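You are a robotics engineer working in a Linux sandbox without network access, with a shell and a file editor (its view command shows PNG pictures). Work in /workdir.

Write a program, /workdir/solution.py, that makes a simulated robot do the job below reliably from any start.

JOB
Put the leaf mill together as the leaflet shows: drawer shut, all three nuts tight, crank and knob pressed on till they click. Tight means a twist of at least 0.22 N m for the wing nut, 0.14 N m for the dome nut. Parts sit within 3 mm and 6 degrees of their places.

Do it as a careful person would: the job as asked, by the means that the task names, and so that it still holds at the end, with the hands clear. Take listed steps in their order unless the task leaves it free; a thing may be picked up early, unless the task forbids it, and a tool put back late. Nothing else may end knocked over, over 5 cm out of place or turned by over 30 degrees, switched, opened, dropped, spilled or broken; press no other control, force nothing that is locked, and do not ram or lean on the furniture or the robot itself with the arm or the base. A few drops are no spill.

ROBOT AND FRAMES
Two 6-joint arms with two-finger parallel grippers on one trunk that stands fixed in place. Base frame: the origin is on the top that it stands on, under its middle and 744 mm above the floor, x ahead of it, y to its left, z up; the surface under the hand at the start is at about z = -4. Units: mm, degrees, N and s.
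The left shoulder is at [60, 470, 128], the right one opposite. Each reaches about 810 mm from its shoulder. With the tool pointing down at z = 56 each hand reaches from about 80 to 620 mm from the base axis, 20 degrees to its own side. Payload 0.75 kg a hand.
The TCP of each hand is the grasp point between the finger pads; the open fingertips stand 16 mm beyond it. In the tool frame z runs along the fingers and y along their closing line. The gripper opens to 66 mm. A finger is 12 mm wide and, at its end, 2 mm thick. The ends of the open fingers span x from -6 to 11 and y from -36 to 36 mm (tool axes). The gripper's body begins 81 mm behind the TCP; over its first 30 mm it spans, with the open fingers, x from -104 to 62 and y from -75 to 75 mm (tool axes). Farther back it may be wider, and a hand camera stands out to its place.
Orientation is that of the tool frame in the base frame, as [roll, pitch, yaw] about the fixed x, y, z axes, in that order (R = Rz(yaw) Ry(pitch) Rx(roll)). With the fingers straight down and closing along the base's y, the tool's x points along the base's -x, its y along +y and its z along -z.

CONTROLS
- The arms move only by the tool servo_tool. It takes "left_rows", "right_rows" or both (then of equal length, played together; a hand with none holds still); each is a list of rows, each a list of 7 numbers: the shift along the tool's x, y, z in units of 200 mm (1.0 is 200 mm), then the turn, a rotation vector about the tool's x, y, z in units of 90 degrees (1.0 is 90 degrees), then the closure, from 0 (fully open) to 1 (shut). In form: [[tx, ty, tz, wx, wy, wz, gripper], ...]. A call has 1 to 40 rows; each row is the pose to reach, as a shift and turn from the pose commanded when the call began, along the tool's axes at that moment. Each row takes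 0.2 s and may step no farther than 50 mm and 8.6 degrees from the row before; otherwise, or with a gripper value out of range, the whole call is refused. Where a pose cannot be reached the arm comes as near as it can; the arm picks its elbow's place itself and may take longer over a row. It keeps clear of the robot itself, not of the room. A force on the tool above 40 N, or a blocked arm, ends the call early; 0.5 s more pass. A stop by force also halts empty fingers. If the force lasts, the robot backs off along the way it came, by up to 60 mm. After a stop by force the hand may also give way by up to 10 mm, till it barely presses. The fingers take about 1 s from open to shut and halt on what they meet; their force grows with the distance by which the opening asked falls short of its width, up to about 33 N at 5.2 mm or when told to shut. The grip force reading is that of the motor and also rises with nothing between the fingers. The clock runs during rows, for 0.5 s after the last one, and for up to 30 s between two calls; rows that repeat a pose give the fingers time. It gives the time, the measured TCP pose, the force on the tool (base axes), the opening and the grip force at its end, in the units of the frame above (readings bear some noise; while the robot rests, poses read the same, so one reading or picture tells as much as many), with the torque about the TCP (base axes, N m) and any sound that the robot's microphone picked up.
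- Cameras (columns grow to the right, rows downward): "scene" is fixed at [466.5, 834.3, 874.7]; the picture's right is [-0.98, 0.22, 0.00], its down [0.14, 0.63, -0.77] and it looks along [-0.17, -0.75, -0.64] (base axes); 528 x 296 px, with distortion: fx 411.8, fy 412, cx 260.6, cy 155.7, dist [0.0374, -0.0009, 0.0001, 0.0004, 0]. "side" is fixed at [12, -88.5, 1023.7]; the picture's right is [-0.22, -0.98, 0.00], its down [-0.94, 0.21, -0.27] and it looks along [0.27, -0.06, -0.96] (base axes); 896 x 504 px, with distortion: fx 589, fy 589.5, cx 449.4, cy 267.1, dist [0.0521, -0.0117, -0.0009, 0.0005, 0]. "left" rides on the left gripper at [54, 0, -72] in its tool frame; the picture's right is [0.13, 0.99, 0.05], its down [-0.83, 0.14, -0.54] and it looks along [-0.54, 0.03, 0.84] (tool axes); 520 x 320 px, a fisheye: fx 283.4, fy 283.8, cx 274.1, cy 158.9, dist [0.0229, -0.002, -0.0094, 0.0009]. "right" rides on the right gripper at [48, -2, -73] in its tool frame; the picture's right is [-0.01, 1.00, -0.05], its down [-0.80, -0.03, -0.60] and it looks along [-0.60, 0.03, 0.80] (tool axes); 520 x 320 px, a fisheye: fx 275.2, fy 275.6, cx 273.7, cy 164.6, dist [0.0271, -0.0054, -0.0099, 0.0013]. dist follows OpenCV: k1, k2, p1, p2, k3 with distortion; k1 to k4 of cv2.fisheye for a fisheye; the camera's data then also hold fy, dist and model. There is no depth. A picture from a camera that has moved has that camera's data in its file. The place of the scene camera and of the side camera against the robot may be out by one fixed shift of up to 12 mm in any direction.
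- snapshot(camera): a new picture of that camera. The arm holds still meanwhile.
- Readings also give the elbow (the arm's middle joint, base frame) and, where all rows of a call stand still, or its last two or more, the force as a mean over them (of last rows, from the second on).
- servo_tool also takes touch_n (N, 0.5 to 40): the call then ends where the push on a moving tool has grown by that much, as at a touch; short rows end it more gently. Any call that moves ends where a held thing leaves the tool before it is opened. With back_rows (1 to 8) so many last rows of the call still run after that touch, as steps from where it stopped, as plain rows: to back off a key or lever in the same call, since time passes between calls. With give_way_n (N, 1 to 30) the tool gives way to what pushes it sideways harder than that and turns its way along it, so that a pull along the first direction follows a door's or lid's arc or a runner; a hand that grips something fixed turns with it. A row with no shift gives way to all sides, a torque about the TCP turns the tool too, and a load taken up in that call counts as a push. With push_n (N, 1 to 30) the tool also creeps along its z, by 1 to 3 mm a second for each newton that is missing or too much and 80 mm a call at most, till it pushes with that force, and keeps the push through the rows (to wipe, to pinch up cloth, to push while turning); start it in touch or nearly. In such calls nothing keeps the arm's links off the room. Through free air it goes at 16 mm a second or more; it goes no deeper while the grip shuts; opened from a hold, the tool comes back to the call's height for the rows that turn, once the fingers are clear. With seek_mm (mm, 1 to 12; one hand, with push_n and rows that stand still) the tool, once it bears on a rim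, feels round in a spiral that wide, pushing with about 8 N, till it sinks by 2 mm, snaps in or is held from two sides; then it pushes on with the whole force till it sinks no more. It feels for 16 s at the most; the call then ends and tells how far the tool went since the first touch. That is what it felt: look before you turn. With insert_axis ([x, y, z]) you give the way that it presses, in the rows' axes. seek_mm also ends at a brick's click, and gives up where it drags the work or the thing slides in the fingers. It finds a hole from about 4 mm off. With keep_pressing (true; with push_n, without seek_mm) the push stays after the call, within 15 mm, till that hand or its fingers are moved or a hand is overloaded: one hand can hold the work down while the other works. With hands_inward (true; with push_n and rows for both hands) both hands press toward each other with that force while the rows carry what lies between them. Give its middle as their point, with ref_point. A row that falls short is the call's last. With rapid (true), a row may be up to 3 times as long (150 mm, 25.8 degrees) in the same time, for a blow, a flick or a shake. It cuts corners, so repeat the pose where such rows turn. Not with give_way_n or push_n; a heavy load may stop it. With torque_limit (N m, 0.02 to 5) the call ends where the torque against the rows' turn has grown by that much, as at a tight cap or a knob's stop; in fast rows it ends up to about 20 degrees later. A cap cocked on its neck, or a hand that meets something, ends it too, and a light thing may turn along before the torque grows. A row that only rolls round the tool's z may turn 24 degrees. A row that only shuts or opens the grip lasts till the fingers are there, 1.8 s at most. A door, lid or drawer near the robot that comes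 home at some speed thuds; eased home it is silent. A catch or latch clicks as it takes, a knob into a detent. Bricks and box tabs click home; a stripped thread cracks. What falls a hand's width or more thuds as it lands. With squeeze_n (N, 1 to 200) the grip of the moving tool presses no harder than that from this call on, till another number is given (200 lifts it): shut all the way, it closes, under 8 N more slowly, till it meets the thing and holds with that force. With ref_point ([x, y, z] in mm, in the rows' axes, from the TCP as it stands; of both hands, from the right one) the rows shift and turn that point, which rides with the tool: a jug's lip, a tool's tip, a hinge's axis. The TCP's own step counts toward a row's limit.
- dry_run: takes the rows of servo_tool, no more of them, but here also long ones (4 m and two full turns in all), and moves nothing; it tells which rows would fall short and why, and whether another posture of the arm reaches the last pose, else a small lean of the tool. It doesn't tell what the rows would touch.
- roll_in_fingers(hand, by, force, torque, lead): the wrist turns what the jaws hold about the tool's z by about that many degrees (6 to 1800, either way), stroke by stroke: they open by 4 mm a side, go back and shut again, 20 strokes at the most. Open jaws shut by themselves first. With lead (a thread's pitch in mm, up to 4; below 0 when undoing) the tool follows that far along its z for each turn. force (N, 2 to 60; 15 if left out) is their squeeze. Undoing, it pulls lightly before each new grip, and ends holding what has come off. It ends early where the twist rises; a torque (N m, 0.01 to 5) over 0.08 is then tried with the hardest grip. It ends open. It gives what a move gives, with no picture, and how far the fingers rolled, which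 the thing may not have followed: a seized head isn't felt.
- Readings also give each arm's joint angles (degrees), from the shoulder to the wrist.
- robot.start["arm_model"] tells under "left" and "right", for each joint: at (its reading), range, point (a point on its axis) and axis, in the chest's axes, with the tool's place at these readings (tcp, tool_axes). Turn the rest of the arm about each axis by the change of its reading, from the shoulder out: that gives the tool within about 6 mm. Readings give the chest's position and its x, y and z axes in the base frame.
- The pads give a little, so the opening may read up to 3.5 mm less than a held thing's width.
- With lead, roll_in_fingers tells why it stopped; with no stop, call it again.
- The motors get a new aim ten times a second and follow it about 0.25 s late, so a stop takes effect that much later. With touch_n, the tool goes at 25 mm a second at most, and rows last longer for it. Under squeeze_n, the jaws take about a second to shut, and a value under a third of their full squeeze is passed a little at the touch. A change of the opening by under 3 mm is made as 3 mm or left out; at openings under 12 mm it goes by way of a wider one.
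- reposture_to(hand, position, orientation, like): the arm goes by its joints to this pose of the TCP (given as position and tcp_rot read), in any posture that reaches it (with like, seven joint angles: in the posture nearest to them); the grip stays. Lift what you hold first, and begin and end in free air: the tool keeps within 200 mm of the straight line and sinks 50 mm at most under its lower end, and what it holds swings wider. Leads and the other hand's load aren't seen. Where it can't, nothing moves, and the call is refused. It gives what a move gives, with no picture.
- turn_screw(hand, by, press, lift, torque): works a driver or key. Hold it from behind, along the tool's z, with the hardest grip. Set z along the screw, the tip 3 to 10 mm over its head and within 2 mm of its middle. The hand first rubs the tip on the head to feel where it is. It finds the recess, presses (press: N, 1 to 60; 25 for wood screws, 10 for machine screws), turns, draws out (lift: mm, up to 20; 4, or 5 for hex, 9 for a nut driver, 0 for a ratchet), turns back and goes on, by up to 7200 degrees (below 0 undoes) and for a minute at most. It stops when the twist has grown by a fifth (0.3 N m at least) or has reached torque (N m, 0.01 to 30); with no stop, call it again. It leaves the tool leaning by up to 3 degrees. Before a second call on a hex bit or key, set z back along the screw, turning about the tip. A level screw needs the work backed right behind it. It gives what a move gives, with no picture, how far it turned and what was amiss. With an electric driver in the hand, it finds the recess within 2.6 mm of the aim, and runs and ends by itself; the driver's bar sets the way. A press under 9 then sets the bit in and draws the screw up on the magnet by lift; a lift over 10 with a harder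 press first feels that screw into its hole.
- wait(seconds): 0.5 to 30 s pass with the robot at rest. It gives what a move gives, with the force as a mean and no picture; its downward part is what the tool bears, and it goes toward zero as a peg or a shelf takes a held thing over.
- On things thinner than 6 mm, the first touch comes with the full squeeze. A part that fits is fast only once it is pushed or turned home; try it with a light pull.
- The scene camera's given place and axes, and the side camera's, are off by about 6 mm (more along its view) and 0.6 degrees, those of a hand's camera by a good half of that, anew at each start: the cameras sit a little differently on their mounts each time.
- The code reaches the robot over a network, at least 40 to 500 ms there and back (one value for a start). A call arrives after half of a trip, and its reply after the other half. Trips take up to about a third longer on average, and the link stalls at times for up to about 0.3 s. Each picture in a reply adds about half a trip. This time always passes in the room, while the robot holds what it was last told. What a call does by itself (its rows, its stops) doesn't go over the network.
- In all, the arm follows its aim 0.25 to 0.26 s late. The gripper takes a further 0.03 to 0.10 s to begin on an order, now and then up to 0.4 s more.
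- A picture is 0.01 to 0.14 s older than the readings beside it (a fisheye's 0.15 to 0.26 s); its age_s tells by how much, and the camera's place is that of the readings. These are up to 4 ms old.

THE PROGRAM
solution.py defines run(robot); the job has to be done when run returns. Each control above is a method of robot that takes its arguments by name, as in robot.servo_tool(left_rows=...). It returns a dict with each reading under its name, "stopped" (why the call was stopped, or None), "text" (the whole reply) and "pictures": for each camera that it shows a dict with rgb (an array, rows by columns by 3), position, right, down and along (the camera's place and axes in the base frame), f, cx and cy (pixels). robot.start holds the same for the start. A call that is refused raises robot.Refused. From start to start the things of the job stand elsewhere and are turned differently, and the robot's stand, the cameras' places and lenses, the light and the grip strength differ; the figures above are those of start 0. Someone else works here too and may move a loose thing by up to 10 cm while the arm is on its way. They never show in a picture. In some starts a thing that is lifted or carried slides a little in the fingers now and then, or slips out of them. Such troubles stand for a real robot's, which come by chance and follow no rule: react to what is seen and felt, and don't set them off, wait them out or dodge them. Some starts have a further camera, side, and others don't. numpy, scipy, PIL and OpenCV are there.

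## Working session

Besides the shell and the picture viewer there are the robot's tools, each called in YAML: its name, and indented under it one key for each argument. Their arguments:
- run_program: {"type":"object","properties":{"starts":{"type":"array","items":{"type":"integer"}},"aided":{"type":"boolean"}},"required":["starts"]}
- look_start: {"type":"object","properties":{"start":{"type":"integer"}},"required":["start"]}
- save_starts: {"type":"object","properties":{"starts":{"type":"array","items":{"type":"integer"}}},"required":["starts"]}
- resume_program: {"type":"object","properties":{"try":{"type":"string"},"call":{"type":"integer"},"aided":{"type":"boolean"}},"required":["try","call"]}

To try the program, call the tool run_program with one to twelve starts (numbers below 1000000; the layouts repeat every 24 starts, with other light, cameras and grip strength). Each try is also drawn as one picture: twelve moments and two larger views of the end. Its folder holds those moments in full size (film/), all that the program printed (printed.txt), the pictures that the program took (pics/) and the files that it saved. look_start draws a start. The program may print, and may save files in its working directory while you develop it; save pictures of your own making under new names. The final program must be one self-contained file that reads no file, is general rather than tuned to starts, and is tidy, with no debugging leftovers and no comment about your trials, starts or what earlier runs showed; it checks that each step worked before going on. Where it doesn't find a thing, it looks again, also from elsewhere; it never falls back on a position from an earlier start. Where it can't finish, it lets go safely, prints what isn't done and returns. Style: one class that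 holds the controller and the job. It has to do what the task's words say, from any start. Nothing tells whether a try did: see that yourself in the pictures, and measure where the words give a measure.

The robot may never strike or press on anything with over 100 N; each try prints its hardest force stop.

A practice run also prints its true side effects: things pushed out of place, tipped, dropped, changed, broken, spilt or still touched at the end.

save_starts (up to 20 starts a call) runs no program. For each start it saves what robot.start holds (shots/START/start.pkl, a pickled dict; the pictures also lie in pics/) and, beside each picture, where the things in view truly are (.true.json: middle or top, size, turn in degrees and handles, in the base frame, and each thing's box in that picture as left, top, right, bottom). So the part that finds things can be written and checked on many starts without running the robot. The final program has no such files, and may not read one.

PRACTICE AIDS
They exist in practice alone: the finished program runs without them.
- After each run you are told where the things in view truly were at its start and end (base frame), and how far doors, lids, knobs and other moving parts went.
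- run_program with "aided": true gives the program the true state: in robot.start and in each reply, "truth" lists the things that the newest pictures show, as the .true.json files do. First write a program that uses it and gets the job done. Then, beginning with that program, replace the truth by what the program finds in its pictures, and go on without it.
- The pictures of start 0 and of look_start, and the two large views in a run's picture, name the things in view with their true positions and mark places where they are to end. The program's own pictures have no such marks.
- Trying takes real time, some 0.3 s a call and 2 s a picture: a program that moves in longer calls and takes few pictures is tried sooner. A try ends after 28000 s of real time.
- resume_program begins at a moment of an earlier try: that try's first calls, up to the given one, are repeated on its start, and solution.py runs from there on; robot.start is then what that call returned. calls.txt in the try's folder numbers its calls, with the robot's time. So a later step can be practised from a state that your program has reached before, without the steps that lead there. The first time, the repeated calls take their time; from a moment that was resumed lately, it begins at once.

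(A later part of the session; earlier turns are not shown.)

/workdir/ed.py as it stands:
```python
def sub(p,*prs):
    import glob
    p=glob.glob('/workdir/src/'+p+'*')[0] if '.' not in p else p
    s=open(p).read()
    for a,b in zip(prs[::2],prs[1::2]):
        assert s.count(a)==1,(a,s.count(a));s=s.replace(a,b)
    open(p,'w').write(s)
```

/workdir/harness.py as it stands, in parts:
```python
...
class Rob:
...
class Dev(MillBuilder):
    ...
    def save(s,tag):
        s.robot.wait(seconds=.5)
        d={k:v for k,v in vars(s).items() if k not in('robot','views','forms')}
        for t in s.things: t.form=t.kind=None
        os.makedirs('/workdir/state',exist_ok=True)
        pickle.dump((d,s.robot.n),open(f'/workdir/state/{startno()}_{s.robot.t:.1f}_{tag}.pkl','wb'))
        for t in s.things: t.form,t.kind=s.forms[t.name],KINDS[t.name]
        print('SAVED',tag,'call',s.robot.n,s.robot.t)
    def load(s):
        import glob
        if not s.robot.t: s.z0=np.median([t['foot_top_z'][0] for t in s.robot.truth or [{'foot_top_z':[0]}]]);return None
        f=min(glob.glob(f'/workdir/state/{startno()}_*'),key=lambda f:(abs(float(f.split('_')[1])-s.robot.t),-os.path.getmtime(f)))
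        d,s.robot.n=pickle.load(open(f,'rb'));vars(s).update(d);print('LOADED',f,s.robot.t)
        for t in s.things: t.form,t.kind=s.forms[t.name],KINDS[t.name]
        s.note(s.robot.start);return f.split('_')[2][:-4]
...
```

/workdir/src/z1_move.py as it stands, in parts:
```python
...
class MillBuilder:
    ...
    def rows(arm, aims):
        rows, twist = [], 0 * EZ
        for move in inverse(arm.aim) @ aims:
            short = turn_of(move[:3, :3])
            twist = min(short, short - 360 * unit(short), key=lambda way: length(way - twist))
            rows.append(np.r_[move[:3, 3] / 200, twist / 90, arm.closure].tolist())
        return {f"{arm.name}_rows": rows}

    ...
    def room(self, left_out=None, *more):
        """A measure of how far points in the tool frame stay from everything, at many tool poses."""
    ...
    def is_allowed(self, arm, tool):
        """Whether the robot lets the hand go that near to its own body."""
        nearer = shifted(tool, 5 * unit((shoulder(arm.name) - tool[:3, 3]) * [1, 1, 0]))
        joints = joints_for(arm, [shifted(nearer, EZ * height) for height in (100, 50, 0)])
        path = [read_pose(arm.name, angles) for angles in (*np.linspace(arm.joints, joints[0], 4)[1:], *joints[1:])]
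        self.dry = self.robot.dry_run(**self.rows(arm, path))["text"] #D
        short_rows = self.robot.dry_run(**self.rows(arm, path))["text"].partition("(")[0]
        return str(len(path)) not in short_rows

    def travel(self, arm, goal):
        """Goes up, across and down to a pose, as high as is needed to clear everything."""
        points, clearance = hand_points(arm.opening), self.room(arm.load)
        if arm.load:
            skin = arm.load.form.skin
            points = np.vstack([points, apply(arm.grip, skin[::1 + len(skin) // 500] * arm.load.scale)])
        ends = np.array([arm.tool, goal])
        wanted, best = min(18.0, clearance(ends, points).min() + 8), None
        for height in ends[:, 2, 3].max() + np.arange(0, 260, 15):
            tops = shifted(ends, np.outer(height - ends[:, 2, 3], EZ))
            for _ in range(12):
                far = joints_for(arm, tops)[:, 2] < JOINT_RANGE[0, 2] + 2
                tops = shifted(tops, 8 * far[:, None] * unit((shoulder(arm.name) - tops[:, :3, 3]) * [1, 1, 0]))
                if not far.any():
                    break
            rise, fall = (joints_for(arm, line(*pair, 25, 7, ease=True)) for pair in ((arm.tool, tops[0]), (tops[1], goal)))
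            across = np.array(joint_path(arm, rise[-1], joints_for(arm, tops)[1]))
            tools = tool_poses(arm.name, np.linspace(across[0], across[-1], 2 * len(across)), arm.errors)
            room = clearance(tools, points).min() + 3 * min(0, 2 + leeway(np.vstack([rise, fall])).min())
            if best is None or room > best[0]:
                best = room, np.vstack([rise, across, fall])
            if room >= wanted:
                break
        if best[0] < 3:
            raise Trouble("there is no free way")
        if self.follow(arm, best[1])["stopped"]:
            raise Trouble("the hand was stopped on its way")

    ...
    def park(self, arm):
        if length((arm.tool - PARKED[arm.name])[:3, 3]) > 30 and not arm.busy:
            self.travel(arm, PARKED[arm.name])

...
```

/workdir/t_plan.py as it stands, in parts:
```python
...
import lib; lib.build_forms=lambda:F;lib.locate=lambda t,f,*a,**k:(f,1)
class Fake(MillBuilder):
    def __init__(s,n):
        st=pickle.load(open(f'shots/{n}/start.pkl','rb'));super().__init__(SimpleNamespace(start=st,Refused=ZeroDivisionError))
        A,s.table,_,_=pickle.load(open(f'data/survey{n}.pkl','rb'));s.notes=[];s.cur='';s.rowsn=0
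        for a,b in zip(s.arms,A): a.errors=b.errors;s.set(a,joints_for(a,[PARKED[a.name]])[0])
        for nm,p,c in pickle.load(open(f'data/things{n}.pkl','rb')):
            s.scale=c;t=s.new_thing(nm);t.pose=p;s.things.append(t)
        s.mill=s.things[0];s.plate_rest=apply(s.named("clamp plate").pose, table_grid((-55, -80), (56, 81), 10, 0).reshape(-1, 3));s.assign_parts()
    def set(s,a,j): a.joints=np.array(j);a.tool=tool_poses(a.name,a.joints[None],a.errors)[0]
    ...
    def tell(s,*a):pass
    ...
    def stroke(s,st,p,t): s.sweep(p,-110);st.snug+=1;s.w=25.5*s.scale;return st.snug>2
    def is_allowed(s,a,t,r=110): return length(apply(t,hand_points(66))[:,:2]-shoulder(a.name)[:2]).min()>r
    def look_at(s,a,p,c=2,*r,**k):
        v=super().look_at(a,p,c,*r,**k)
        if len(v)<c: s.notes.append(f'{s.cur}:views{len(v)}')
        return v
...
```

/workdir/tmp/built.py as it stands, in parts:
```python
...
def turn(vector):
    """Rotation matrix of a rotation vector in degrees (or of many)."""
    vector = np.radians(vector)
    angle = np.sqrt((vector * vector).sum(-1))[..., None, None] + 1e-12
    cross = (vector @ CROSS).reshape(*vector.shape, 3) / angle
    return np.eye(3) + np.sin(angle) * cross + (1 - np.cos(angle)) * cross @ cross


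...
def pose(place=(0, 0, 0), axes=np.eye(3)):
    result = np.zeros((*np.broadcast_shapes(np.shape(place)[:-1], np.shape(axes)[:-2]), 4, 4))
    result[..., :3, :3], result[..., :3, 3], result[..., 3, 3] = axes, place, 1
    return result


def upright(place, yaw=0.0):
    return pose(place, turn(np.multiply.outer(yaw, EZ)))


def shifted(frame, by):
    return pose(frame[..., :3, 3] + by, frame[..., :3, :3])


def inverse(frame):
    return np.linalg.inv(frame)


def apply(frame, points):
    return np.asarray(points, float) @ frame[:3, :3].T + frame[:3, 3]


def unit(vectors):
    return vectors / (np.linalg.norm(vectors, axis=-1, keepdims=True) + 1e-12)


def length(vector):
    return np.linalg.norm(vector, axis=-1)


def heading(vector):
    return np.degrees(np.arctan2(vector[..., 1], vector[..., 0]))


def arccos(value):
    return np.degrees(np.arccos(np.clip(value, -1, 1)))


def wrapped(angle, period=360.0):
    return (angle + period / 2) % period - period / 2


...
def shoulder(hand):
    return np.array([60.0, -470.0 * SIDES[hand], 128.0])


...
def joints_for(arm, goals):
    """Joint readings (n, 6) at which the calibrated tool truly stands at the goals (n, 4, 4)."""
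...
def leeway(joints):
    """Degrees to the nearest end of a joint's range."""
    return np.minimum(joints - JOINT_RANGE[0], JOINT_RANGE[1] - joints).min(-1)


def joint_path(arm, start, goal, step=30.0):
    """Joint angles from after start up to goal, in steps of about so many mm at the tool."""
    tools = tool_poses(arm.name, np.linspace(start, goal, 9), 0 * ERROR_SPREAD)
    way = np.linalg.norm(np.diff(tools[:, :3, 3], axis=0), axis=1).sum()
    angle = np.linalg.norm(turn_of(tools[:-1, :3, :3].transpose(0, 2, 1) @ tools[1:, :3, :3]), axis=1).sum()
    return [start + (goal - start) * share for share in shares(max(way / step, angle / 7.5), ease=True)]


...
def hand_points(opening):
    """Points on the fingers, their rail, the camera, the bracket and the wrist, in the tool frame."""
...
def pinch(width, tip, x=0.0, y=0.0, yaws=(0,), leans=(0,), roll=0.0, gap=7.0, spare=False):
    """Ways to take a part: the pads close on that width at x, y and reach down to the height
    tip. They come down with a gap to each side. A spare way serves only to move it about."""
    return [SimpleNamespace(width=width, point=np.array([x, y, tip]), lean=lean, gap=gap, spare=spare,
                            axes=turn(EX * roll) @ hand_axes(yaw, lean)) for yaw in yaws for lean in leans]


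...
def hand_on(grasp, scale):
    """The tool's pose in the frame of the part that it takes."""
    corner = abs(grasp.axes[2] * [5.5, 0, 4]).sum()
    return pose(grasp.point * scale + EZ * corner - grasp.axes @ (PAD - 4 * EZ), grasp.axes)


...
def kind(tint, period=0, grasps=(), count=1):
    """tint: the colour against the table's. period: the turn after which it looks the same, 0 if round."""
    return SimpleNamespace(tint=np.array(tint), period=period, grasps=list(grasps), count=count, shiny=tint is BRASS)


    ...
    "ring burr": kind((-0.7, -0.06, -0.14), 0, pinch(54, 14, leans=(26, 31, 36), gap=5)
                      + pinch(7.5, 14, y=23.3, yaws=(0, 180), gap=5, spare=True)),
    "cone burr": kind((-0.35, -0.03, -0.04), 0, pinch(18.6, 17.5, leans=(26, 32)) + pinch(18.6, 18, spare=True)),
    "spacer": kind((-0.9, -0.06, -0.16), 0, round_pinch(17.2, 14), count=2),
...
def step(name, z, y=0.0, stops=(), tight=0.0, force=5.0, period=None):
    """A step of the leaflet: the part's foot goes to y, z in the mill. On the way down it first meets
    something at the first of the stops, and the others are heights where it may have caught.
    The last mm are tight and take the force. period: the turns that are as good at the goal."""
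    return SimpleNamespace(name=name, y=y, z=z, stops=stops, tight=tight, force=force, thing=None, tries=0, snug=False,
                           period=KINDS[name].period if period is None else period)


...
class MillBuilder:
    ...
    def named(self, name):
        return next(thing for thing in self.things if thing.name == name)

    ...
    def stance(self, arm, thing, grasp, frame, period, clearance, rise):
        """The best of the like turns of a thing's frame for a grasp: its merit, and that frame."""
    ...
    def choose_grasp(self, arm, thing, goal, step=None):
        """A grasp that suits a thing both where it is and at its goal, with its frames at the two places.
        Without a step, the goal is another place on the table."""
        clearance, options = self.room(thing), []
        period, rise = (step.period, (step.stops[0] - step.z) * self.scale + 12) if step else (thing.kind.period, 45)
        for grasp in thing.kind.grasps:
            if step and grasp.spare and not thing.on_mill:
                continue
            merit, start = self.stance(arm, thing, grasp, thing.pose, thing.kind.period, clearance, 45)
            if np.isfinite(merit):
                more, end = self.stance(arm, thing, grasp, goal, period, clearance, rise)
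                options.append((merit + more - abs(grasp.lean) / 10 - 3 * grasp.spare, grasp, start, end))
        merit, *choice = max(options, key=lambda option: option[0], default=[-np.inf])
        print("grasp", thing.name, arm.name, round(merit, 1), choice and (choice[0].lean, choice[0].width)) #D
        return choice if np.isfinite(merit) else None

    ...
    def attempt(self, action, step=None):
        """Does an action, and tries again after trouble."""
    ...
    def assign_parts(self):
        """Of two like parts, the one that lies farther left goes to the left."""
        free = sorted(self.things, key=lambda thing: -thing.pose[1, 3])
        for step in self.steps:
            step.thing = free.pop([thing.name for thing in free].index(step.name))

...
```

run_program:
  starts: [12]
  aided: true

```text
start 12: the program ran to its end; ended at 81 s after 720 calls; force stops 0; side effects: none; picture: runs/037_start12/film.png
truly, at the start (base frame, mm): powder drawer middle [462.0, 57.0, 23.0], turned 91.0 degrees; foot bearing middle [108.0, -190.0, 11.0], turned -52.0 degrees; spindle middle [301.0, -501.0, 81.0], turned 116.0 degrees; cone burr middle [134.0, -342.0, 12.0], turned -75.0 degrees; ring burr middle [196.0, -478.0, 13.0], turned -86.0 degrees; spacer middle [132.0, 36.0, 13.0], turned -113.0 degrees; spacer middle [335.0, 230.0, 13.0], turned -93.0 degrees; clamp plate middle [439.0, -122.0, 14.0], turned 73.0 degrees; copper hopper middle [169.0, -29.0, 29.0], turned -84.0 degrees; bearing bar middle [355.0, -336.0, 7.0], turned -111.0 degrees; flanged bush middle [389.0, -259.0, 6.0], turned -72.0 degrees; nylon collar middle [284.0, -303.0, 5.0], turned -106.0 degrees; wing nut middle [261.0, 58.0, 10.0], turned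 -82.0 degrees; wing nut middle [413.0, 162.0, 10.0], turned -81.0 degrees; crank middle [409.0, -385.0, 15.0], turned -129.0 degrees; dome nut middle [242.0, -397.0, 9.0], turned -70.0 degrees
truly, at the end (base frame, mm): powder drawer middle [462.0, 57.0, 23.0], turned 91.0 degrees; foot bearing middle [108.0, -190.0, 11.0], turned -52.0 degrees; spindle middle [301.0, -501.0, 81.0], turned 116.0 degrees; cone burr middle [134.0, -342.0, 12.0], turned -75.0 degrees; ring burr middle [196.0, -478.0, 13.0], turned -86.0 degrees; spacer middle [132.0, 36.0, 13.0], turned -113.0 degrees; spacer middle [335.0, 230.0, 13.0], turned -93.0 degrees; clamp plate middle [439.0, -122.0, 14.0], turned 73.0 degrees; copper hopper middle [169.0, -29.0, 29.0], turned -84.0 degrees; bearing bar middle [355.0, -336.0, 7.0], turned -111.0 degrees; flanged bush middle [389.0, -259.0, 6.0], turned -72.0 degrees; nylon collar middle [284.0, -303.0, 5.0], turned -106.0 degrees; wing nut middle [261.0, 58.0, 10.0], turned -82.0 degrees; wing nut middle [413.0, 162.0, 10.0], turned -81.0 degrees; crank middle [409.0, -385.0, 15.0], turned -129.0 degrees; dome nut middle [242.0, -397.0, 9.0], turned -70.0 degrees
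```

```bash
cd /workdir && cat runs/037_start12/log.txt
```

```text
0 -15 [(118, 'row 4: the arm would m'), (138, 'row 5: the arm would m'), (172, 'row 5: the arm would m'), (200, 'row 5: the arm would m'), (200, 'row 5: the arm would m'), (200, 'row 5: the arm would m')]
0 0 [(135, 'row 5: the arm would m'), (155, 'row 5: the arm would m'), (172, 'row 5: the arm would m'), (172, 'row 5: the arm would m'), (162, 'row 5: the arm would m'), (169, 'row 5: the arm would m')]
0 20 [(200, 'row 5: the arm would m'), (197, 'row 5: the arm would m'), (183, 'row 5: the arm would m'), (148, 'row 5: the arm would m'), (128, 'row 4: the arm would m'), (148, 'row 5: the arm would m')]
0 35 [(200, 'row 5: the arm would m'), (200, 'row 5: the arm would m'), (186, 'row 5: the arm would m'), (138, 'row 4: the arm would m'), (128, 'row 4: the arm would m'), (138, 'row 5: the arm would m')]
50 -15 [(121, 'row 4: the arm would m'), (124, 'row 4: the arm would m'), (176, 'row 5: the arm would m'), (200, 'row 5: the arm would m'), (200, 'row 5: the arm would m'), (200, 'row 5: the arm would m')]
50 0 [(135, 'row 5: the arm would m'), (145, 'row 5: the arm would m'), (176, 'row 5: the arm would m'), (172, 'row 5: the arm would m'), (162, 'row 5: the arm would m'), (162, 'row 5: the arm would m')]
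50 20 [(200, 'row 5: the arm would m'), (200, 'row 5: the arm would m'), (183, 'row 5: the arm would m'), (148, 'row 5: the arm would m'), (131, 'row 4: the arm would m'), (131, 'row 4: the arm would m')]
50 35 [(200, 'row 5: the arm would m'), (200, 'row 5: the arm would m'), (183, 'row 5: the arm would m'), (142, 'row 4: the arm would m'), (128, 'row 4: the arm would m'), (131, 'row 4: the arm would m')]
90 -15 [(118, 'row 4: the arm would m'), (138, 'row 5: the arm would m'), (183, 'row 5: the arm would m'), (200, 'row 5: the arm would m'), (200, 'row 5: the arm would m'), (200, 'row 5: the arm would m')]
90 0 [(135, 'row 5: the arm would m'), (155, 'row 5: the arm would m'), (172, 'row 5: the arm would m'), (159, 'row 5: the arm would m'), (166, 'row 5: the arm would m'), (169, 'row 5: the arm would m')]
90 20 [(200, 'row 5: the arm would m'), (183, 'row 5: the arm would m'), (169, 'row 5: the arm would m'), (138, 'row 5: the arm would m'), (118, 'row 5: the arm would m'), (145, 'row 5: the arm would m')]
90 35 [(200, 'row 5: the arm would m'), (200, 'row 5: the arm would m'), (172, 'row 5: the arm would m'), (124, 'row 4: the arm would m'), (114, 'row 4: the arm would m'), (138, 'row 4: the arm would m')]
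["right hand would fall short: row 4, 5 (row 4: the arm would meet the robot's body; short by 36.0 mm and 0.0 degrees; no clear posture reaches the last pose from here; it does with the tool turned by [-10.0, 11.0, 3.0] degrees about the base axes)", "right hand would fall short: row 5 (row 5: the arm would meet the robot's body; short by 4.0 mm and 0.0 degrees; no clear posture reaches the last pose from here; it does with the tool turned by [-13.0, -3.0, 6.0] degrees about the base axes)", "right hand would fall short: row 4, 5 (row 4: the arm would meet the robot's body; short by 32.0 mm and 0.0 degrees; no clear posture reaches the last pose from here; it does with the tool turned by [4.0, -13.0, 6.0] degrees about the base axes)", "right hand would fall short: row 5 (row 5: the arm would meet the robot's body; short by 9.0 mm and 0.0 degrees; no clear posture reaches the last pose from here; it does with the tool turned by [-13.0, -7.0, -4.0] degrees about the base axes)"]
```

```bash
cd /workdir && python3 - <<'E'
from ed import sub
sub('z1','''        self.dry = self.robot.dry_run(**self.rows(arm, path))["text"] #D
''','','''            tops = shifted(ends, np.outer(height - ends[:, 2, 3], EZ))
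            for _ in range(12):
                far = joints_for(arm, tops)[:, 2] < JOINT_RANGE[0, 2] + 2
                tops = shifted(tops, 8 * far[:, None] * unit((shoulder(arm.name) - tops[:, :3, 3]) * [1, 1, 0]))
                if not far.any():
                    break
''','''            tops = within_reach(arm, shifted(ends, np.outer(height - ends[:, 2, 3], EZ)))
''')
sub('a_','''def joint_path(''','''def within_reach(arm, tools):
    """Tool poses, drawn in where the elbow would be stretched and tilted where the wrist is overbent."""
    for _ in range(12):
        joints = joints_for(arm, tools)
        far, bent = joints[:, 2:3] < JOINT_RANGE[0, 2] + 2, joints[:, 4:5] > JOINT_RANGE[1, 4] - 2
        if not (far | bent).any():
            break
        inward = unit((shoulder(arm.name) - tools[:, :3, 3]) * [1, 1, 0])
        tools = pose(tools[:, :3, 3] + 8 * far * inward, turn(2 * bent * np.cross(EZ, inward)) @ tools[:, :3, :3])
    return tools


def joint_path(''')
sub('z3','''                options.append((merit + more - abs''','''                if step and step.name == "drawer":
                    more = min(more, self.stance(arm, thing, grasp, goal @ pose(EX * 55), period, clearance, rise)[0])
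                options.append((merit + more - abs''')
sub('e_','''yaws=(0, 180), gap=5, spare=True)),''','''yaws=(0, 180), leans=(0, -15), gap=5, spare=True)),''',
'''pinch(18.6, 18, spare=True))''','''pinch(18.6, 18, leans=(0, -15), spare=True))''')
sub('t_plan.py','''    def is_allowed(s,a,t,r=110): return length(apply(t,hand_points(66))[:,:2]-shoulder(a.name)[:2]).min()>r
''','''    def is_allowed(s,a,t,r=110):
        p=(apply(t,PAD)-shoulder(a.name))*[1,1,0];y=abs(wrapped(heading(-t[:3,0])-heading(p)));l=np.clip(90-arccos(t[:3,2]@unit(-t[:3,0]*[1,1,0])),-15,35)
        return length(p)-(r-105)>KO([l,y])[0]
''','''class Fake''','''from scipy.interpolate import RegularGridInterpolator as RG
KO=RG(([-15,0,20,35],[0,25,90,145,165,181]),[[121,138,180,205,205,205],[135,155,176,172,166,166],[205,200,183,148,131,131],[240,230,186,142,128,128]])
class Fake''')
E
(python3 t_plan.py 8 12 15 19 10 > tmp/p1.txt &  python3 t_plan.py 22 20 18 21 23 > tmp/p2.txt; wait; cat tmp/p1.txt tmp/p2.txt); grep -c 'grasp clamp' tmp/plan20.txt; grep 'grasp clamp' tmp/plan20.txt | sort | uniq -c
```

```text
8 42s !!drawer: the drawer can't be brought within reach @['prepare', 'move_aside', 'move_aside'] >burrR >spac >platR >nut >hopp bar:hit2.2@feed bar:hit2.2@mount nut:hit0.1@stroke
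12 17s >draw >burrR >spac >nut >bushR nut:hit0.4@stroke
15 17s >spac >platR >nut bar:hit2.0@feed bar:hit2.0@mount nut:hit0.2@stroke
19 16s >bear >spac >nut >hopp nut:hit0.3@stroke
10 15s >spac >nut bar:hit1.6@feed bar:hit1.6@mount >bush nut:hit0.2@stroke
22 43s >knobR !!drawer: the drawer can't be brought within reach @['prepare', 'move_aside', 'move_aside'] >spac >platR >nut bar:hit1.5@feed bar:hit1.5@mount nut:hit0.3@stroke
20 16s >bushR >spac !!clamp plate: the clamp plate can't be brought within reach @['prepare', 'move_aside', 'move_aside'] >nut >hopp nut:hit0.3@stroke
18 39s !!drawer: the drawer can't be brought within reach @['prepare', 'move_aside', 'move_aside'] >burr >burrR >spac >nut >nutR nut:hit0.2@stroke
21 45s !!drawer: the drawer can't be brought within reach @['prepare', 'move_aside', 'move_aside'] >burrR >spac >nut >hopp >bushR nut:hit0.2@stroke
23 18s >burrR >spac >platR >nut bar:hit2.4@feed bar:hit1.5@feed bar:hit1.4@mount nut:hit0.3@stroke
3
      1 grasp clamp plate left -inf []
      2 grasp clamp plate right -inf []
```

```bash
cd /workdir && python3 - <<'E'
from ed import sub
sub('z3','goal @ pose(EX * 55)','goal @ pose(EX * 48)','(9, 15, 55)','(9, 15, 48)')
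E
python3 - <<'E'
from t_plan import *
m=Fake(20);t=m.named('clamp plate');print(t.pose[:3,3],heading(t.pose[:3,0]),length((t.pose[:3,3]-shoulder('right'))[:2]),length((t.pose[:3,3]-shoulder('left'))[:2]))
cl=m.room(t)
for a in m.arms:
  for g in t.kind.grasps:
    fr=t.pose@upright((0,0,0),np.array([0,180]));T=fr@hand_on(g,t.scale);P=hand_points(min(66,g.width*t.scale+2*g.gap))
    print(a.name,g.lean,leeway(joints_for(a,T)),leeway(joints_for(a,shifted(T,EZ*45))),cl(T,P,9),(T[:,2,:3]@P.T+T[:,2,3:]-m.table).min(1),[m.is_allowed(a,x) for x in T])
for o in m.things:
    if length((o.pose-t.pose)[:2,3])<170: print(o.name,apply(inverse(t.pose),o.pose[:3,3]))
E
```

```text
[432.44 -29.97  10.65] 9.569123611351849 576.4914235575263 623.4394688031333
right 24 [ 24.16 -14.77] [ 27.05 -14.77] [0.46 0.7 ] [14.46 14.46] [np.True_, np.True_]
right 30 [ 25.58 -14.77] [ 28.84 -14.77] [1.28 1.04] [14.43 14.43] [np.True_, np.True_]
right 0 [-8.89 18.59] [-14.77  20.48] [9.   1.14] [13.54 13.54] [np.True_, np.True_]
right 0 [ 1.41 17.03] [-14.77  18.69] [9.   1.18] [13.54 13.54] [np.True_, np.True_]
left 24 [-14.77  19.3 ] [-14.77  21.68] [0.46 0.7 ] [14.46 14.46] [np.True_, np.True_]
left 30 [-14.77  22.54] [-14.77  25.51] [1.28 1.04] [14.43 14.43] [np.True_, np.True_]
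left 0 [-14.77 -14.77] [-14.77 -14.77] [9.   1.14] [13.54 13.54] [np.True_, np.True_]
left 0 [-14.77 -14.77] [-14.77 -14.77] [9.   1.18] [13.54 13.54] [np.True_, np.True_]
base [-120.68  -45.35  -13.5 ]
clamp plate [0. 0. 0.]
hopper [ -1.92 167.55 -13.5 ]
```

```bash
cd /workdir && python3 - <<'E'
from ed import sub
sub('e_','pinch(11, 0.5, 22.6, yaws=(90, -90), gap=5, spare=True)','pinch(11, 0.5, 22.6, yaws=(90, -90), leans=(0, 20), gap=5, spare=True)')
E
(python3 t_plan.py 8 18 20 0 1 2 3 4 5 > tmp/p1.txt &  python3 t_plan.py 22 21 6 7 9 11 13 14 16 17 > tmp/p2.txt; wait; cat tmp/p1.txt tmp/p2.txt | sed -E 's/ (bar|nut):hit[0-9.]+@(feed|mount|stroke)//g')
cat > dev_steps.py <<'E'
import sys; sys.path.insert(0,'/workdir')
from harness import *
def run(robot):
    sys.stdout=open('log.txt','w',buffering=1)
    m=Dev(Rob(robot));tag=m.load();t0=time.time()
    names=[];[names.append(s.name+'2'*(s.name in names)) for s in m.steps]
    steps=[('found',lambda:(m.attempt(m.find_things),m.assign_parts()))]+[(n,lambda s=s:m.do(s)) for n,s in zip(names,m.steps)]+[('end',lambda:(m.attempt(m.straighten),m.park(m.right),m.park(m.left)))]
    try:
        for n,f in steps[[s[0] for s in steps].index(tag)+1 if tag else 0:]:
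            print('STEP',n,'cpu',round(time.process_time()),'wall',round(time.time()-t0));f();m.tell(n.strip('2'));m.save(n)
    except Exception: traceback.print_exc(file=sys.stdout)
E
cp dev_steps.py solution.py; mkdir -p tmp/state_old; mv state/* tmp/state_old/; df -h /workdir | tail -1; free -m
```

```text
8 19s >burrR >spac >platR >nut >hopp
18 17s >burr >burrR >spac >nut >nutR
20 19s >bushR >spac >platR >nut >hopp
0 18s >collR >spac >platR >nut
1 20s >bearR >spac >platR >nut >nutR >hopp >bush >collR
2 21s >draw >spac >platR >nut >nutR >coll
3 17s >bearR >spac >nut >hopp >coll
4 17s >collR >spac plate:lee-0j5r@release >nut >bush
5 20s >draw >spac >platR >nut >knob
22 19s >knobR >spac >platR >nut
21 18s >burrR >spac >nut >hopp >bushR
6 18s >bushR >spac >nut >hopp
7 16s >spac >nut
9 18s >bearR >spac >nut >hopp
11 17s >spac >nut >hopp
13 17s >spac >nut
14 16s >collR >spac >nut >hopp
16 19s >bearR >spac >nut >hopp >barR
17 19s >bearR >spac >platR >nut >hopp >collR
/dev/vda        252G  3.4G   78G   5% /
               total        used        free      shared  buff/cache   available
Mem:            3984         344        3213          13         654        3640
Swap:              0           0           0
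```

run_program:
  starts: [0,1,2,3,4,5]
  aided: true

```text
start 0: the program ran to its end; ended at 1248 s after 557 calls; force stops 0; side effects: none; picture: runs/038_start0/film.png
truly, at the start (base frame, mm): powder drawer middle [238.0, 19.0, 18.0], turned -107.0 degrees; foot bearing middle [217.0, -342.0, 8.0], turned -85.0 degrees; spindle middle [562.0, -411.0, 71.0], turned -37.0 degrees; cone burr middle [330.0, -315.0, 9.0], turned -87.0 degrees; ring burr middle [299.0, -501.0, 10.0], turned -97.0 degrees; spacer middle [309.0, 192.0, 10.0], turned -84.0 degrees; spacer middle [304.0, 134.0, 10.0], turned -126.0 degrees; clamp plate middle [472.0, -94.0, 12.0], turned 67.0 degrees; copper hopper middle [429.0, 93.0, 24.0], turned -77.0 degrees; bearing bar middle [383.0, -300.0, 4.0], turned -106.0 degrees; flanged bush middle [188.0, -257.0, 3.0], turned -118.0 degrees; nylon collar middle [197.0, -169.0, 2.0], turned -99.0 degrees; wing nut middle [349.0, 131.0, 6.0], turned -80.0 degrees; wing nut middle [399.0, 193.0, 6.0], turned -73.0 degrees; crank middle [453.0, -365.0, 12.0], turned -118.0 degrees; dome nut middle [281.0, -381.0, 6.0], turned -93.0 degrees
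truly, at the end (base frame, mm): powder drawer middle [331.0, -129.0, 30.0], turned -90.0 degrees; foot bearing middle [350.0, -130.0, 65.0], turned -86.0 degrees; spindle middle [350.0, -130.0, 129.0], turned 13.0 degrees; cone burr middle [350.0, -130.0, 90.0], turned -41.0 degrees; ring burr middle [350.0, -130.0, 81.0], turned -6.0 degrees; spacer middle [350.0, -58.0, 81.0], turned -129.0 degrees; spacer middle [350.0, -202.0, 81.0], turned -170.0 degrees; clamp plate middle [349.0, -130.0, 98.0], turned 91.0 degrees; copper hopper middle [429.0, 93.0, 24.0], turned -77.0 degrees; bearing bar middle [383.0, -300.0, 4.0], turned -106.0 degrees; flanged bush middle [188.0, -257.0, 3.0], turned -118.0 degrees; nylon collar middle [135.0, -159.0, 2.0], turned -84.0 degrees; wing nut middle [349.0, 131.0, 6.0], turned -80.0 degrees; wing nut middle [399.0, 193.0, 6.0], turned -73.0 degrees; crank middle [453.0, -365.0, 12.0], turned -118.0 degrees; dome nut middle [281.0, -381.0, 6.0], turned -93.0 degrees

start 1: the program ran to its end; ended at 4396 s after 2138 calls; force stops 0; side effects: the hand isn't clear of mill dome; picture: runs/038_start1/film.png
truly, at the start (base frame, mm): powder drawer middle [151.0, 63.0, 21.0], turned -111.0 degrees; foot bearing middle [215.0, -62.0, 10.0], turned -82.0 degrees; spindle middle [488.0, -363.0, 75.0], turned 43.0 degrees; cone burr middle [121.0, -228.0, 11.0], turned -126.0 degrees; ring burr middle [186.0, -364.0, 12.0], turned -53.0 degrees; spacer middle [123.0, 204.0, 12.0], turned -63.0 degrees; spacer middle [223.0, 296.0, 12.0], turned -64.0 degrees; clamp plate middle [400.0, -21.0, 16.0], turned 90.0 degrees; copper hopper middle [412.0, 207.0, 27.0], turned -103.0 degrees; bearing bar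 middle [380.0, -259.0, 6.0], turned -116.0 degrees; flanged bush middle [278.0, 206.0, 6.0], turned -118.0 degrees; nylon collar middle [265.0, -196.0, 5.0], turned -103.0 degrees; wing nut middle [193.0, -159.0, 9.0], turned 69.0 degrees; wing nut middle [425.0, 107.0, 9.0], turned -99.0 degrees; crank middle [441.0, -206.0, 14.0], turned -59.0 degrees; dome nut middle [221.0, -294.0, 9.0], turned -104.0 degrees
truly, at the end (base frame, mm): powder drawer middle [282.0, -76.0, 33.0], turned -89.0 degrees; foot bearing middle [302.0, -76.0, 69.0], turned -34.0 degrees; spindle middle [302.0, -78.0, 134.0], turned 94.0 degrees; cone burr middle [302.0, -77.0, 94.0], turned -112.0 degrees; ring burr middle [301.0, -76.0, 85.0], turned -141.0 degrees; spacer middle [303.0, -149.0, 85.0], turned -91.0 degrees; spacer middle [301.0, -3.0, 85.0], turned -109.0 degrees; clamp plate middle [302.0, -75.0, 102.0], turned -90.0 degrees; copper hopper middle [302.0, -76.0, 127.0], turned -102.0 degrees; bearing bar middle [302.0, -77.0, 155.0], turned -86.0 degrees; flanged bush middle [302.0, -78.0, 164.0], turned -122.0 degrees; nylon collar middle [302.0, -78.0, 177.0], turned -122.0 degrees; wing nut middle [302.0, -150.0, 117.0], turned -130.0 degrees; wing nut middle [301.0, -3.0, 117.0], turned 73.0 degrees; crank middle [303.0, -118.0, 198.0], turned -89.0 degrees; dome nut middle [302.0, -79.0, 205.0], turned 156.0 degrees

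start 2: the program ran to its end; ended at 1059 s after 408 calls; force stops 0; side effects: none; picture: runs/038_start2/film.png
truly, at the start (base frame, mm): powder drawer middle [393.0, 71.0, 13.0], turned 99.0 degrees; foot bearing middle [126.0, -193.0, 2.0], turned -74.0 degrees; spindle middle [494.0, -383.0, 66.0], turned 95.0 degrees; cone burr middle [221.0, -213.0, 3.0], turned -117.0 degrees; ring burr middle [215.0, -473.0, 4.0], turned -78.0 degrees; spacer middle [332.0, 249.0, 4.0], turned -129.0 degrees; spacer middle [297.0, 210.0, 4.0], turned -69.0 degrees; clamp plate middle [436.0, -87.0, 5.0], turned 75.0 degrees; copper hopper middle [203.0, 70.0, 18.0], turned -80.0 degrees; bearing bar middle [378.0, -280.0, -2.0], turned -85.0 degrees; flanged bush middle [210.0, -345.0, -3.0], turned -81.0 degrees; nylon collar middle [281.0, 147.0, -4.0], turned -55.0 degrees; wing nut middle [316.0, -245.0, 0.0], turned -112.0 degrees; wing nut middle [374.0, 181.0, 0.0], turned -44.0 degrees; crank middle [448.0, -257.0, 6.0], turned -67.0 degrees; dome nut middle [265.0, -422.0, 0.0], turned -78.0 degrees
truly, at the end (base frame, mm): powder drawer middle [304.0, -112.0, 24.0], turned -88.0 degrees; foot bearing middle [169.0, -147.0, 2.0], turned -74.0 degrees; spindle middle [494.0, -383.0, 66.0], turned 95.0 degrees; cone burr middle [221.0, -213.0, 3.0], turned -117.0 degrees; ring burr middle [215.0, -473.0, 4.0], turned -78.0 degrees; spacer middle [332.0, 249.0, 4.0], turned -129.0 degrees; spacer middle [297.0, 210.0, 4.0], turned -69.0 degrees; clamp plate middle [436.0, -87.0, 5.0], turned 75.0 degrees; copper hopper middle [203.0, 70.0, 18.0], turned -80.0 degrees; bearing bar middle [378.0, -280.0, -2.0], turned -85.0 degrees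; flanged bush middle [210.0, -345.0, -3.0], turned -81.0 degrees; nylon collar middle [281.0, 147.0, -4.0], turned -55.0 degrees; wing nut middle [316.0, -245.0, 0.0], turned -112.0 degrees; wing nut middle [374.0, 181.0, 0.0], turned -44.0 degrees; crank middle [448.0, -257.0, 6.0], turned -67.0 degrees; dome nut middle [265.0, -422.0, 0.0], turned -78.0 degrees

start 3: the program ran to its end; ended at 620 s after 271 calls; force stops 0; side effects: none; picture: runs/038_start3/film.png
truly, at the start (base frame, mm): powder drawer middle [219.0, 47.0, 14.0], turned -101.0 degrees; foot bearing middle [205.0, -109.0, 3.0], turned -39.0 degrees; spindle middle [548.0, -376.0, 67.0], turned -7.0 degrees; cone burr middle [141.0, -309.0, 4.0], turned -76.0 degrees; ring burr middle [273.0, -397.0, 5.0], turned -125.0 degrees; spacer middle [336.0, 72.0, 5.0], turned -122.0 degrees; spacer middle [218.0, 228.0, 5.0], turned -122.0 degrees; clamp plate middle [470.0, -76.0, 6.0], turned -62.0 degrees; copper hopper middle [399.0, 137.0, 19.0], turned -64.0 degrees; bearing bar middle [435.0, -268.0, -1.0], turned -91.0 degrees; flanged bush middle [383.0, -296.0, -1.0], turned -75.0 degrees; nylon collar middle [305.0, 266.0, -3.0], turned -65.0 degrees; wing nut middle [382.0, -356.0, 2.0], turned 69.0 degrees; wing nut middle [406.0, 251.0, 2.0], turned -76.0 degrees; crank middle [492.0, -224.0, 7.0], turned -102.0 degrees; dome nut middle [376.0, -227.0, 1.0], turned -80.0 degrees
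truly, at the end (base frame, mm): powder drawer middle [329.0, -87.0, 25.0], turned -84.0 degrees; foot bearing middle [209.0, -163.0, 3.0], turned -39.0 degrees; spindle middle [548.0, -376.0, 67.0], turned -7.0 degrees; cone burr middle [141.0, -309.0, 4.0], turned -76.0 degrees; ring burr middle [273.0, -397.0, 5.0], turned -125.0 degrees; spacer middle [336.0, 72.0, 5.0], turned -122.0 degrees; spacer middle [218.0, 228.0, 5.0], turned -122.0 degrees; clamp plate middle [470.0, -76.0, 6.0], turned -62.0 degrees; copper hopper middle [399.0, 137.0, 19.0], turned -64.0 degrees; bearing bar middle [435.0, -268.0, -1.0], turned -91.0 degrees; flanged bush middle [383.0, -296.0, -1.0], turned -75.0 degrees; nylon collar middle [305.0, 266.0, -3.0], turned -65.0 degrees; wing nut middle [382.0, -356.0, 2.0], turned 69.0 degrees; wing nut middle [406.0, 251.0, 2.0], turned -76.0 degrees; crank middle [492.0, -224.0, 7.0], turned -102.0 degrees; dome nut middle [376.0, -227.0, 1.0], turned -80.0 degrees

start 4: the program ran to its end; ended at 3600 s after 1581 calls; force stops 0; side effects: none; picture: runs/038_start4/film.png
truly, at the start (base frame, mm): powder drawer middle [259.0, 21.0, 19.0], turned -95.0 degrees; foot bearing middle [240.0, -254.0, 8.0], turned -118.0 degrees; spindle middle [505.0, -469.0, 75.0], turned 105.0 degrees; cone burr middle [145.0, -230.0, 9.0], turned -41.0 degrees; ring burr middle [212.0, -445.0, 10.0], turned -101.0 degrees; spacer middle [160.0, 55.0, 10.0], turned -90.0 degrees; spacer middle [122.0, 176.0, 10.0], turned -108.0 degrees; clamp plate middle [454.0, -141.0, 11.0], turned 74.0 degrees; copper hopper middle [398.0, 52.0, 25.0], turned -101.0 degrees; bearing bar middle [358.0, -316.0, 4.0], turned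 -79.0 degrees; flanged bush middle [294.0, 178.0, 4.0], turned -91.0 degrees; nylon collar middle [237.0, -191.0, 2.0], turned -81.0 degrees; wing nut middle [239.0, -324.0, 7.0], turned -157.0 degrees; wing nut middle [330.0, 165.0, 7.0], turned -72.0 degrees; crank middle [469.0, -335.0, 12.0], turned -86.0 degrees; dome nut middle [310.0, -394.0, 6.0], turned -106.0 degrees
truly, at the end (base frame, mm): powder drawer middle [307.0, -144.0, 32.0], turned -91.0 degrees; foot bearing middle [327.0, -144.0, 69.0], turned -136.0 degrees; spindle middle [327.0, -146.0, 136.0], turned 161.0 degrees; cone burr middle [327.0, -145.0, 95.0], turned -87.0 degrees; ring burr middle [326.0, -144.0, 85.0], turned -160.0 degrees; spacer middle [325.0, -221.0, 85.0], turned -120.0 degrees; spacer middle [329.0, -69.0, 85.0], turned -111.0 degrees; clamp plate middle [327.0, -145.0, 104.0], turned -92.0 degrees; copper hopper middle [327.0, -145.0, 130.0], turned -132.0 degrees; bearing bar middle [327.0, -147.0, 159.0], turned 92.0 degrees; flanged bush middle [327.0, -147.0, 167.0], turned -88.0 degrees; nylon collar middle [327.0, -147.0, 181.0], turned -125.0 degrees; wing nut middle [325.0, -221.0, 118.0], turned 71.0 degrees; wing nut middle [329.0, -69.0, 118.0], turned 81.0 degrees; crank middle [324.0, -188.0, 203.0], turned -93.0 degrees; dome nut middle [327.0, -148.0, 210.0], turned -150.0 degrees

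start 5: the program ran to its end; ended at 4224 s after 2205 calls; force stops 0; side effects: the hand isn't clear of mill shaft; picture: runs/038_start5/film.png
truly, at the start (base frame, mm): powder drawer middle [421.0, 93.0, 21.0], turned 84.0 degrees; foot bearing middle [270.0, -197.0, 11.0], turned -91.0 degrees; spindle middle [512.0, -437.0, 74.0], turned 101.0 degrees; cone burr middle [138.0, -298.0, 12.0], turned -75.0 degrees; ring burr middle [239.0, -424.0, 13.0], turned -76.0 degrees; spacer middle [326.0, 202.0, 13.0], turned -119.0 degrees; spacer middle [191.0, 62.0, 13.0], turned -92.0 degrees; clamp plate middle [446.0, -72.0, 14.0], turned 101.0 degrees; copper hopper middle [300.0, 99.0, 27.0], turned -84.0 degrees; bearing bar middle [401.0, -282.0, 7.0], turned -89.0 degrees; flanged bush middle [236.0, -277.0, 6.0], turned -68.0 degrees; nylon collar middle [257.0, -330.0, 5.0], turned -128.0 degrees; wing nut middle [283.0, 222.0, 9.0], turned -86.0 degrees; wing nut middle [373.0, -422.0, 9.0], turned 87.0 degrees; crank middle [480.0, -236.0, 15.0], turned -105.0 degrees; dome nut middle [322.0, -405.0, 9.0], turned -128.0 degrees
truly, at the end (base frame, mm): powder drawer middle [326.0, -114.0, 33.0], turned -88.0 degrees; foot bearing middle [345.0, -114.0, 69.0], turned -61.0 degrees; spindle middle [342.0, -114.0, 132.0], turned 44.0 degrees; cone burr middle [344.0, -114.0, 93.0], turned 161.0 degrees; ring burr middle [344.0, -114.0, 84.0], turned 170.0 degrees; spacer middle [342.0, -42.0, 84.0], turned -161.0 degrees; spacer middle [347.0, -186.0, 84.0], turned -117.0 degrees; clamp plate middle [344.0, -114.0, 101.0], turned 92.0 degrees; copper hopper middle [344.0, -114.0, 126.0], turned -113.0 degrees; bearing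 bar middle [341.0, -114.0, 153.0], turned -72.0 degrees; flanged bush middle [341.0, -113.0, 162.0], turned -39.0 degrees; nylon collar middle [340.0, -113.0, 175.0], turned -48.0 degrees; wing nut middle [343.0, -42.0, 115.0], turned -163.0 degrees; wing nut middle [347.0, -186.0, 115.0], turned -171.0 degrees; crank middle [302.0, -107.0, 195.0], turned 170.0 degrees; dome nut middle [322.0, -405.0, 9.0], turned -128.0 degrees
```

```bash
cd /workdir; for s in 0 1 2 3 4 5; do echo "== $s"; grep -h 'TROUBLE\|Error\|^lib\|STEP' runs/038_start$s/log.txt | cut -c1-200 | awk '/^STEP/{printf "%s(%s,%s) ", $2, $(NF-2), $NF; next}{print "\n" $0}' | uniq -c | grep -v '^ *1 $'| head -24; done
```

```text
== 0
      1 found(2,0) drawer(38,298) foot(40,411) 
      1 TROUBLE the foot bearing isn't home [('mount', 1520)]
      1 spindle(42,485) cone(43,528) ring(45,596) spacer(46,675) spacer2(48,754) clamp(50,830) wing(51,887) 
      1 TROUBLE the wing nut can't be brought within reach [('fit_wing_nut', 1618), ('bring', 1471), ('prepare', 1401), ('move_aside', 1392)]
      1 TROUBLE the wing nut can't be brought within reach [('fit_wing_nut', 1618), ('bring', 1471), ('prepare', 1401), ('move_aside', 1392)]
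      1 TROUBLE the wing nut can't be brought within reach [('fit_wing_nut', 1618), ('bring', 1471), ('prepare', 1401), ('move_aside', 1392)]
      1 TROUBLE the wing nut can't be brought within reach [('fit_wing_nut', 1618), ('bring', 1471), ('prepare', 1401), ('move_aside', 1392)]
      1 TROUBLE the wing nut can't be brought within reach [('fit_wing_nut', 1618), ('bring', 1471), ('prepare', 1401), ('move_aside', 1392)]
      1 TROUBLE the wing nut can't be brought within reach [('fit_wing_nut', 1618), ('bring', 1471), ('prepare', 1401), ('move_aside', 1392)]
      1 TROUBLE the wing nut can't be brought within reach [('fit_wing_nut', 1618), ('bring', 1471), ('prepare', 1401), ('move_aside', 1392)]
      1 TROUBLE the wing nut can't be brought within reach [('fit_wing_nut', 1618), ('bring', 1471), ('prepare', 1401), ('move_aside', 1392)]
      1 TROUBLE the wing nut can't be brought within reach [('fit_wing_nut', 1618), ('bring', 1471), ('prepare', 1401), ('move_aside', 1392)]
      1     print('STEP',n,'cpu',round(time.process_time()),'wall',round(time.time()-t0));f();m.tell(n.strip('2'));m.save(n)
      1 lib.Trouble: the wing nut can't be brought within reach
== 1
      1 found(2,0) drawer(39,302) foot(41,418) spindle(43,458) cone(43,499) ring(45,560) spacer(46,630) spacer2(48,717) clamp(49,795) wing(52,894) wing(56,1156) hopper(60,1406) bearing(63,1514) flanged(64,1572) nylon(66,1708) crank(69,1809) dome(70,1891) knob(76,2771) 
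      1 TROUBLE the crank doesn't stand as it should [('straighten', 1764), ('turn_crank', 1688)]
      1 TROUBLE the crank doesn't stand as it should [('straighten', 1764), ('turn_crank', 1688)]
      1 TROUBLE the crank doesn't stand as it should [('straighten', 1764), ('turn_crank', 1688)]
      1 TROUBLE the crank doesn't stand as it should [('straighten', 1764), ('turn_crank', 1688)]
      1 TROUBLE the crank doesn't stand as it should [('straighten', 1764), ('turn_crank', 1688)]
      1 TROUBLE the crank doesn't stand as it should [('straighten', 1764), ('turn_crank', 1688)]
      1 TROUBLE the crank doesn't stand as it should [('straighten', 1764), ('turn_crank', 1688)]
      1 TROUBLE the crank doesn't stand as it should [('straighten', 1764), ('turn_crank', 1688)]
      1 TROUBLE the crank doesn't stand as it should [('straighten', 1764), ('turn_crank', 1688)]
      1     print('STEP',n,'cpu',round(time.process_time()),'wall',round(time.time()-t0));f();m.tell(n.strip('2'));m.save(n)
      1 lib.Trouble: the crank doesn't stand as it should
== 2
      1 found(2,0) drawer(38,295) foot(42,405) 
      1 TROUBLE the foot bearing isn't where it was [('mount', 1508), ('bring', 1479), ('take', 1334), ('grip', 1320)]
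      1 TROUBLE there is no free way [('find_again', 1225), ('survey', 1092), ('travel', 1030)]
      1 TROUBLE there is no free way [('find_again', 1225), ('survey', 1092), ('travel', 1030)]
      1 TROUBLE there is no free way [('find_again', 1225), ('survey', 1092), ('travel', 1030)]
      1 TROUBLE there is no free way [('find_again', 1225), ('survey', 1092), ('travel', 1030)]
      1 TROUBLE there is no free way [('find_again', 1225), ('survey', 1092), ('travel', 1030)]
      1 TROUBLE there is no free way [('find_again', 1225), ('survey', 1092), ('travel', 1030)]
      1 TROUBLE there is no free way [('find_again', 1225), ('survey', 1092), ('travel', 1030)]
      1 TROUBLE there is no free way [('find_again', 1225), ('survey', 1092), ('travel', 1030)]
      1     print('STEP',n,'cpu',round(time.process_time()),'wall',round(time.time()-t0));f();m.tell(n.strip('2'));m.save(n)
      1 lib.Trouble: there is no free way
== 3
      1 found(2,0) drawer(40,285) 
      1 TROUBLE the foot bearing isn't where it was [('fit_drawer', 1551), ('insert_drawer', 1533), ('move_aside', 1389), ('take', 1334), ('grip', 1320)]
      1 TROUBLE there is no free way [('find_again', 1225), ('survey', 1092), ('travel', 1030)]
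      1 TROUBLE there is no free way [('find_again', 1225), ('survey', 1092), ('travel', 1030)]
      1 foot(48,487) 
      1 TROUBLE the foot bearing can't be brought within reach [('mount', 1508), ('bring', 1471), ('prepare', 1401), ('move_aside', 1392)]
      1 TROUBLE the foot bearing can't be brought within reach [('mount', 1508), ('bring', 1471), ('prepare', 1401), ('move_aside', 1392)]
      1 TROUBLE the foot bearing can't be brought within reach [('mount', 1508), ('bring', 1471), ('prepare', 1401), ('move_aside', 1392)]
      1 TROUBLE the foot bearing can't be brought within reach [('mount', 1508), ('bring', 1471), ('prepare', 1401), ('move_aside', 1392)]
      1 TROUBLE the foot bearing can't be brought within reach [('mount', 1508), ('bring', 1471), ('prepare', 1401), ('move_aside', 1392)]
      1 TROUBLE the foot bearing can't be brought within reach [('mount', 1508), ('bring', 1471), ('prepare', 1401), ('move_aside', 1392)]
      1 TROUBLE the foot bearing can't be brought within reach [('mount', 1508), ('bring', 1471), ('prepare', 1401), ('move_aside', 1392)]
      1 TROUBLE the foot bearing can't be brought within reach [('mount', 1508), ('bring', 1471), ('prepare', 1401), ('move_aside', 1392)]
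      1 TROUBLE the foot bearing can't be brought within reach [('mount', 1508), ('bring', 1471), ('prepare', 1401), ('move_aside', 1392)]
      1     print('STEP',n,'cpu',round(time.process_time()),'wall',round(time.time()-t0));f();m.tell(n.strip('2'));m.save(n)
      1 lib.Trouble: the foot bearing can't be brought within reach
== 4
      1 found(2,0) drawer(38,307) foot(41,392) spindle(42,441) cone(43,483) ring(45,559) spacer(46,632) spacer2(48,711) clamp(49,771) wing(51,979) wing(55,1259) hopper(60,1556) bearing(61,1621) flanged(63,1696) nylon(66,1890) crank(67,1980) dome(69,2355) 
      1 TROUBLE the dome nut isn't tight [('fit_dome_nut', 1749)]
      1 knob(78,3289) 
      1 TROUBLE the knob isn't home [('mount', 1520)]
      1 TROUBLE the knob isn't between the fingers [('mount', 1508), ('bring', 1474), ('grip', 1327)]
      1 end(83,3780) 
== 5
      1 found(2,0) drawer(42,297) foot(46,388) spindle(47,450) cone(48,488) ring(49,565) spacer(50,631) spacer2(52,722) clamp(53,768) wing(56,875) wing(60,1135) 
      1 TROUBLE the wing nut isn't where it was [('fit_wing_nut', 1618), ('bring', 1479), ('take', 1334), ('grip', 1320)]
      1 hopper(67,1442) bearing(68,1511) flanged(70,1571) nylon(71,1695) crank(73,1813) 
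      1 TROUBLE the crank isn't home [('mount', 1520)]
      1 TROUBLE the crank isn't home [('mount', 1520)]
      1 dome(76,2053) 
      1 TROUBLE the crank doesn't stand as it should [('fit_dome_nut', 1722), ('hold_crank', 1705), ('turn_crank', 1688)]
      1 TROUBLE the crank doesn't stand as it should [('fit_dome_nut', 1722), ('hold_crank', 1705), ('turn_crank', 1688)]
      1 TROUBLE the crank doesn't stand as it should [('fit_dome_nut', 1722), ('hold_crank', 1705), ('turn_crank', 1688)]
      1 TROUBLE the crank doesn't stand as it should [('fit_dome_nut', 1722), ('hold_crank', 1705), ('turn_crank', 1688)]
      1 TROUBLE the crank doesn't stand as it should [('fit_dome_nut', 1722), ('hold_crank', 1705), ('turn_crank', 1688)]
      1 TROUBLE the crank doesn't stand as it should [('fit_dome_nut', 1722), ('hold_crank', 1705), ('turn_crank', 1688)]
      1 TROUBLE the crank doesn't stand as it should [('fit_dome_nut', 1722), ('hold_crank', 1705), ('turn_crank', 1688)]
      1 TROUBLE the crank doesn't stand as it should [('fit_dome_nut', 1722), ('hold_crank', 1705), ('turn_crank', 1688)]
      1 TROUBLE the crank doesn't stand as it should [('fit_dome_nut', 1722), ('hold_crank', 1705), ('turn_crank', 1688)]
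      1     print('STEP',n,'cpu',round(time.process_time()),'wall',round(time.time()-t0));f();m.tell(n.strip('2'));m.save(n)
      1 lib.Trouble: the crank doesn't stand as it should
```

View /workdir/runs/038_start4/film.png

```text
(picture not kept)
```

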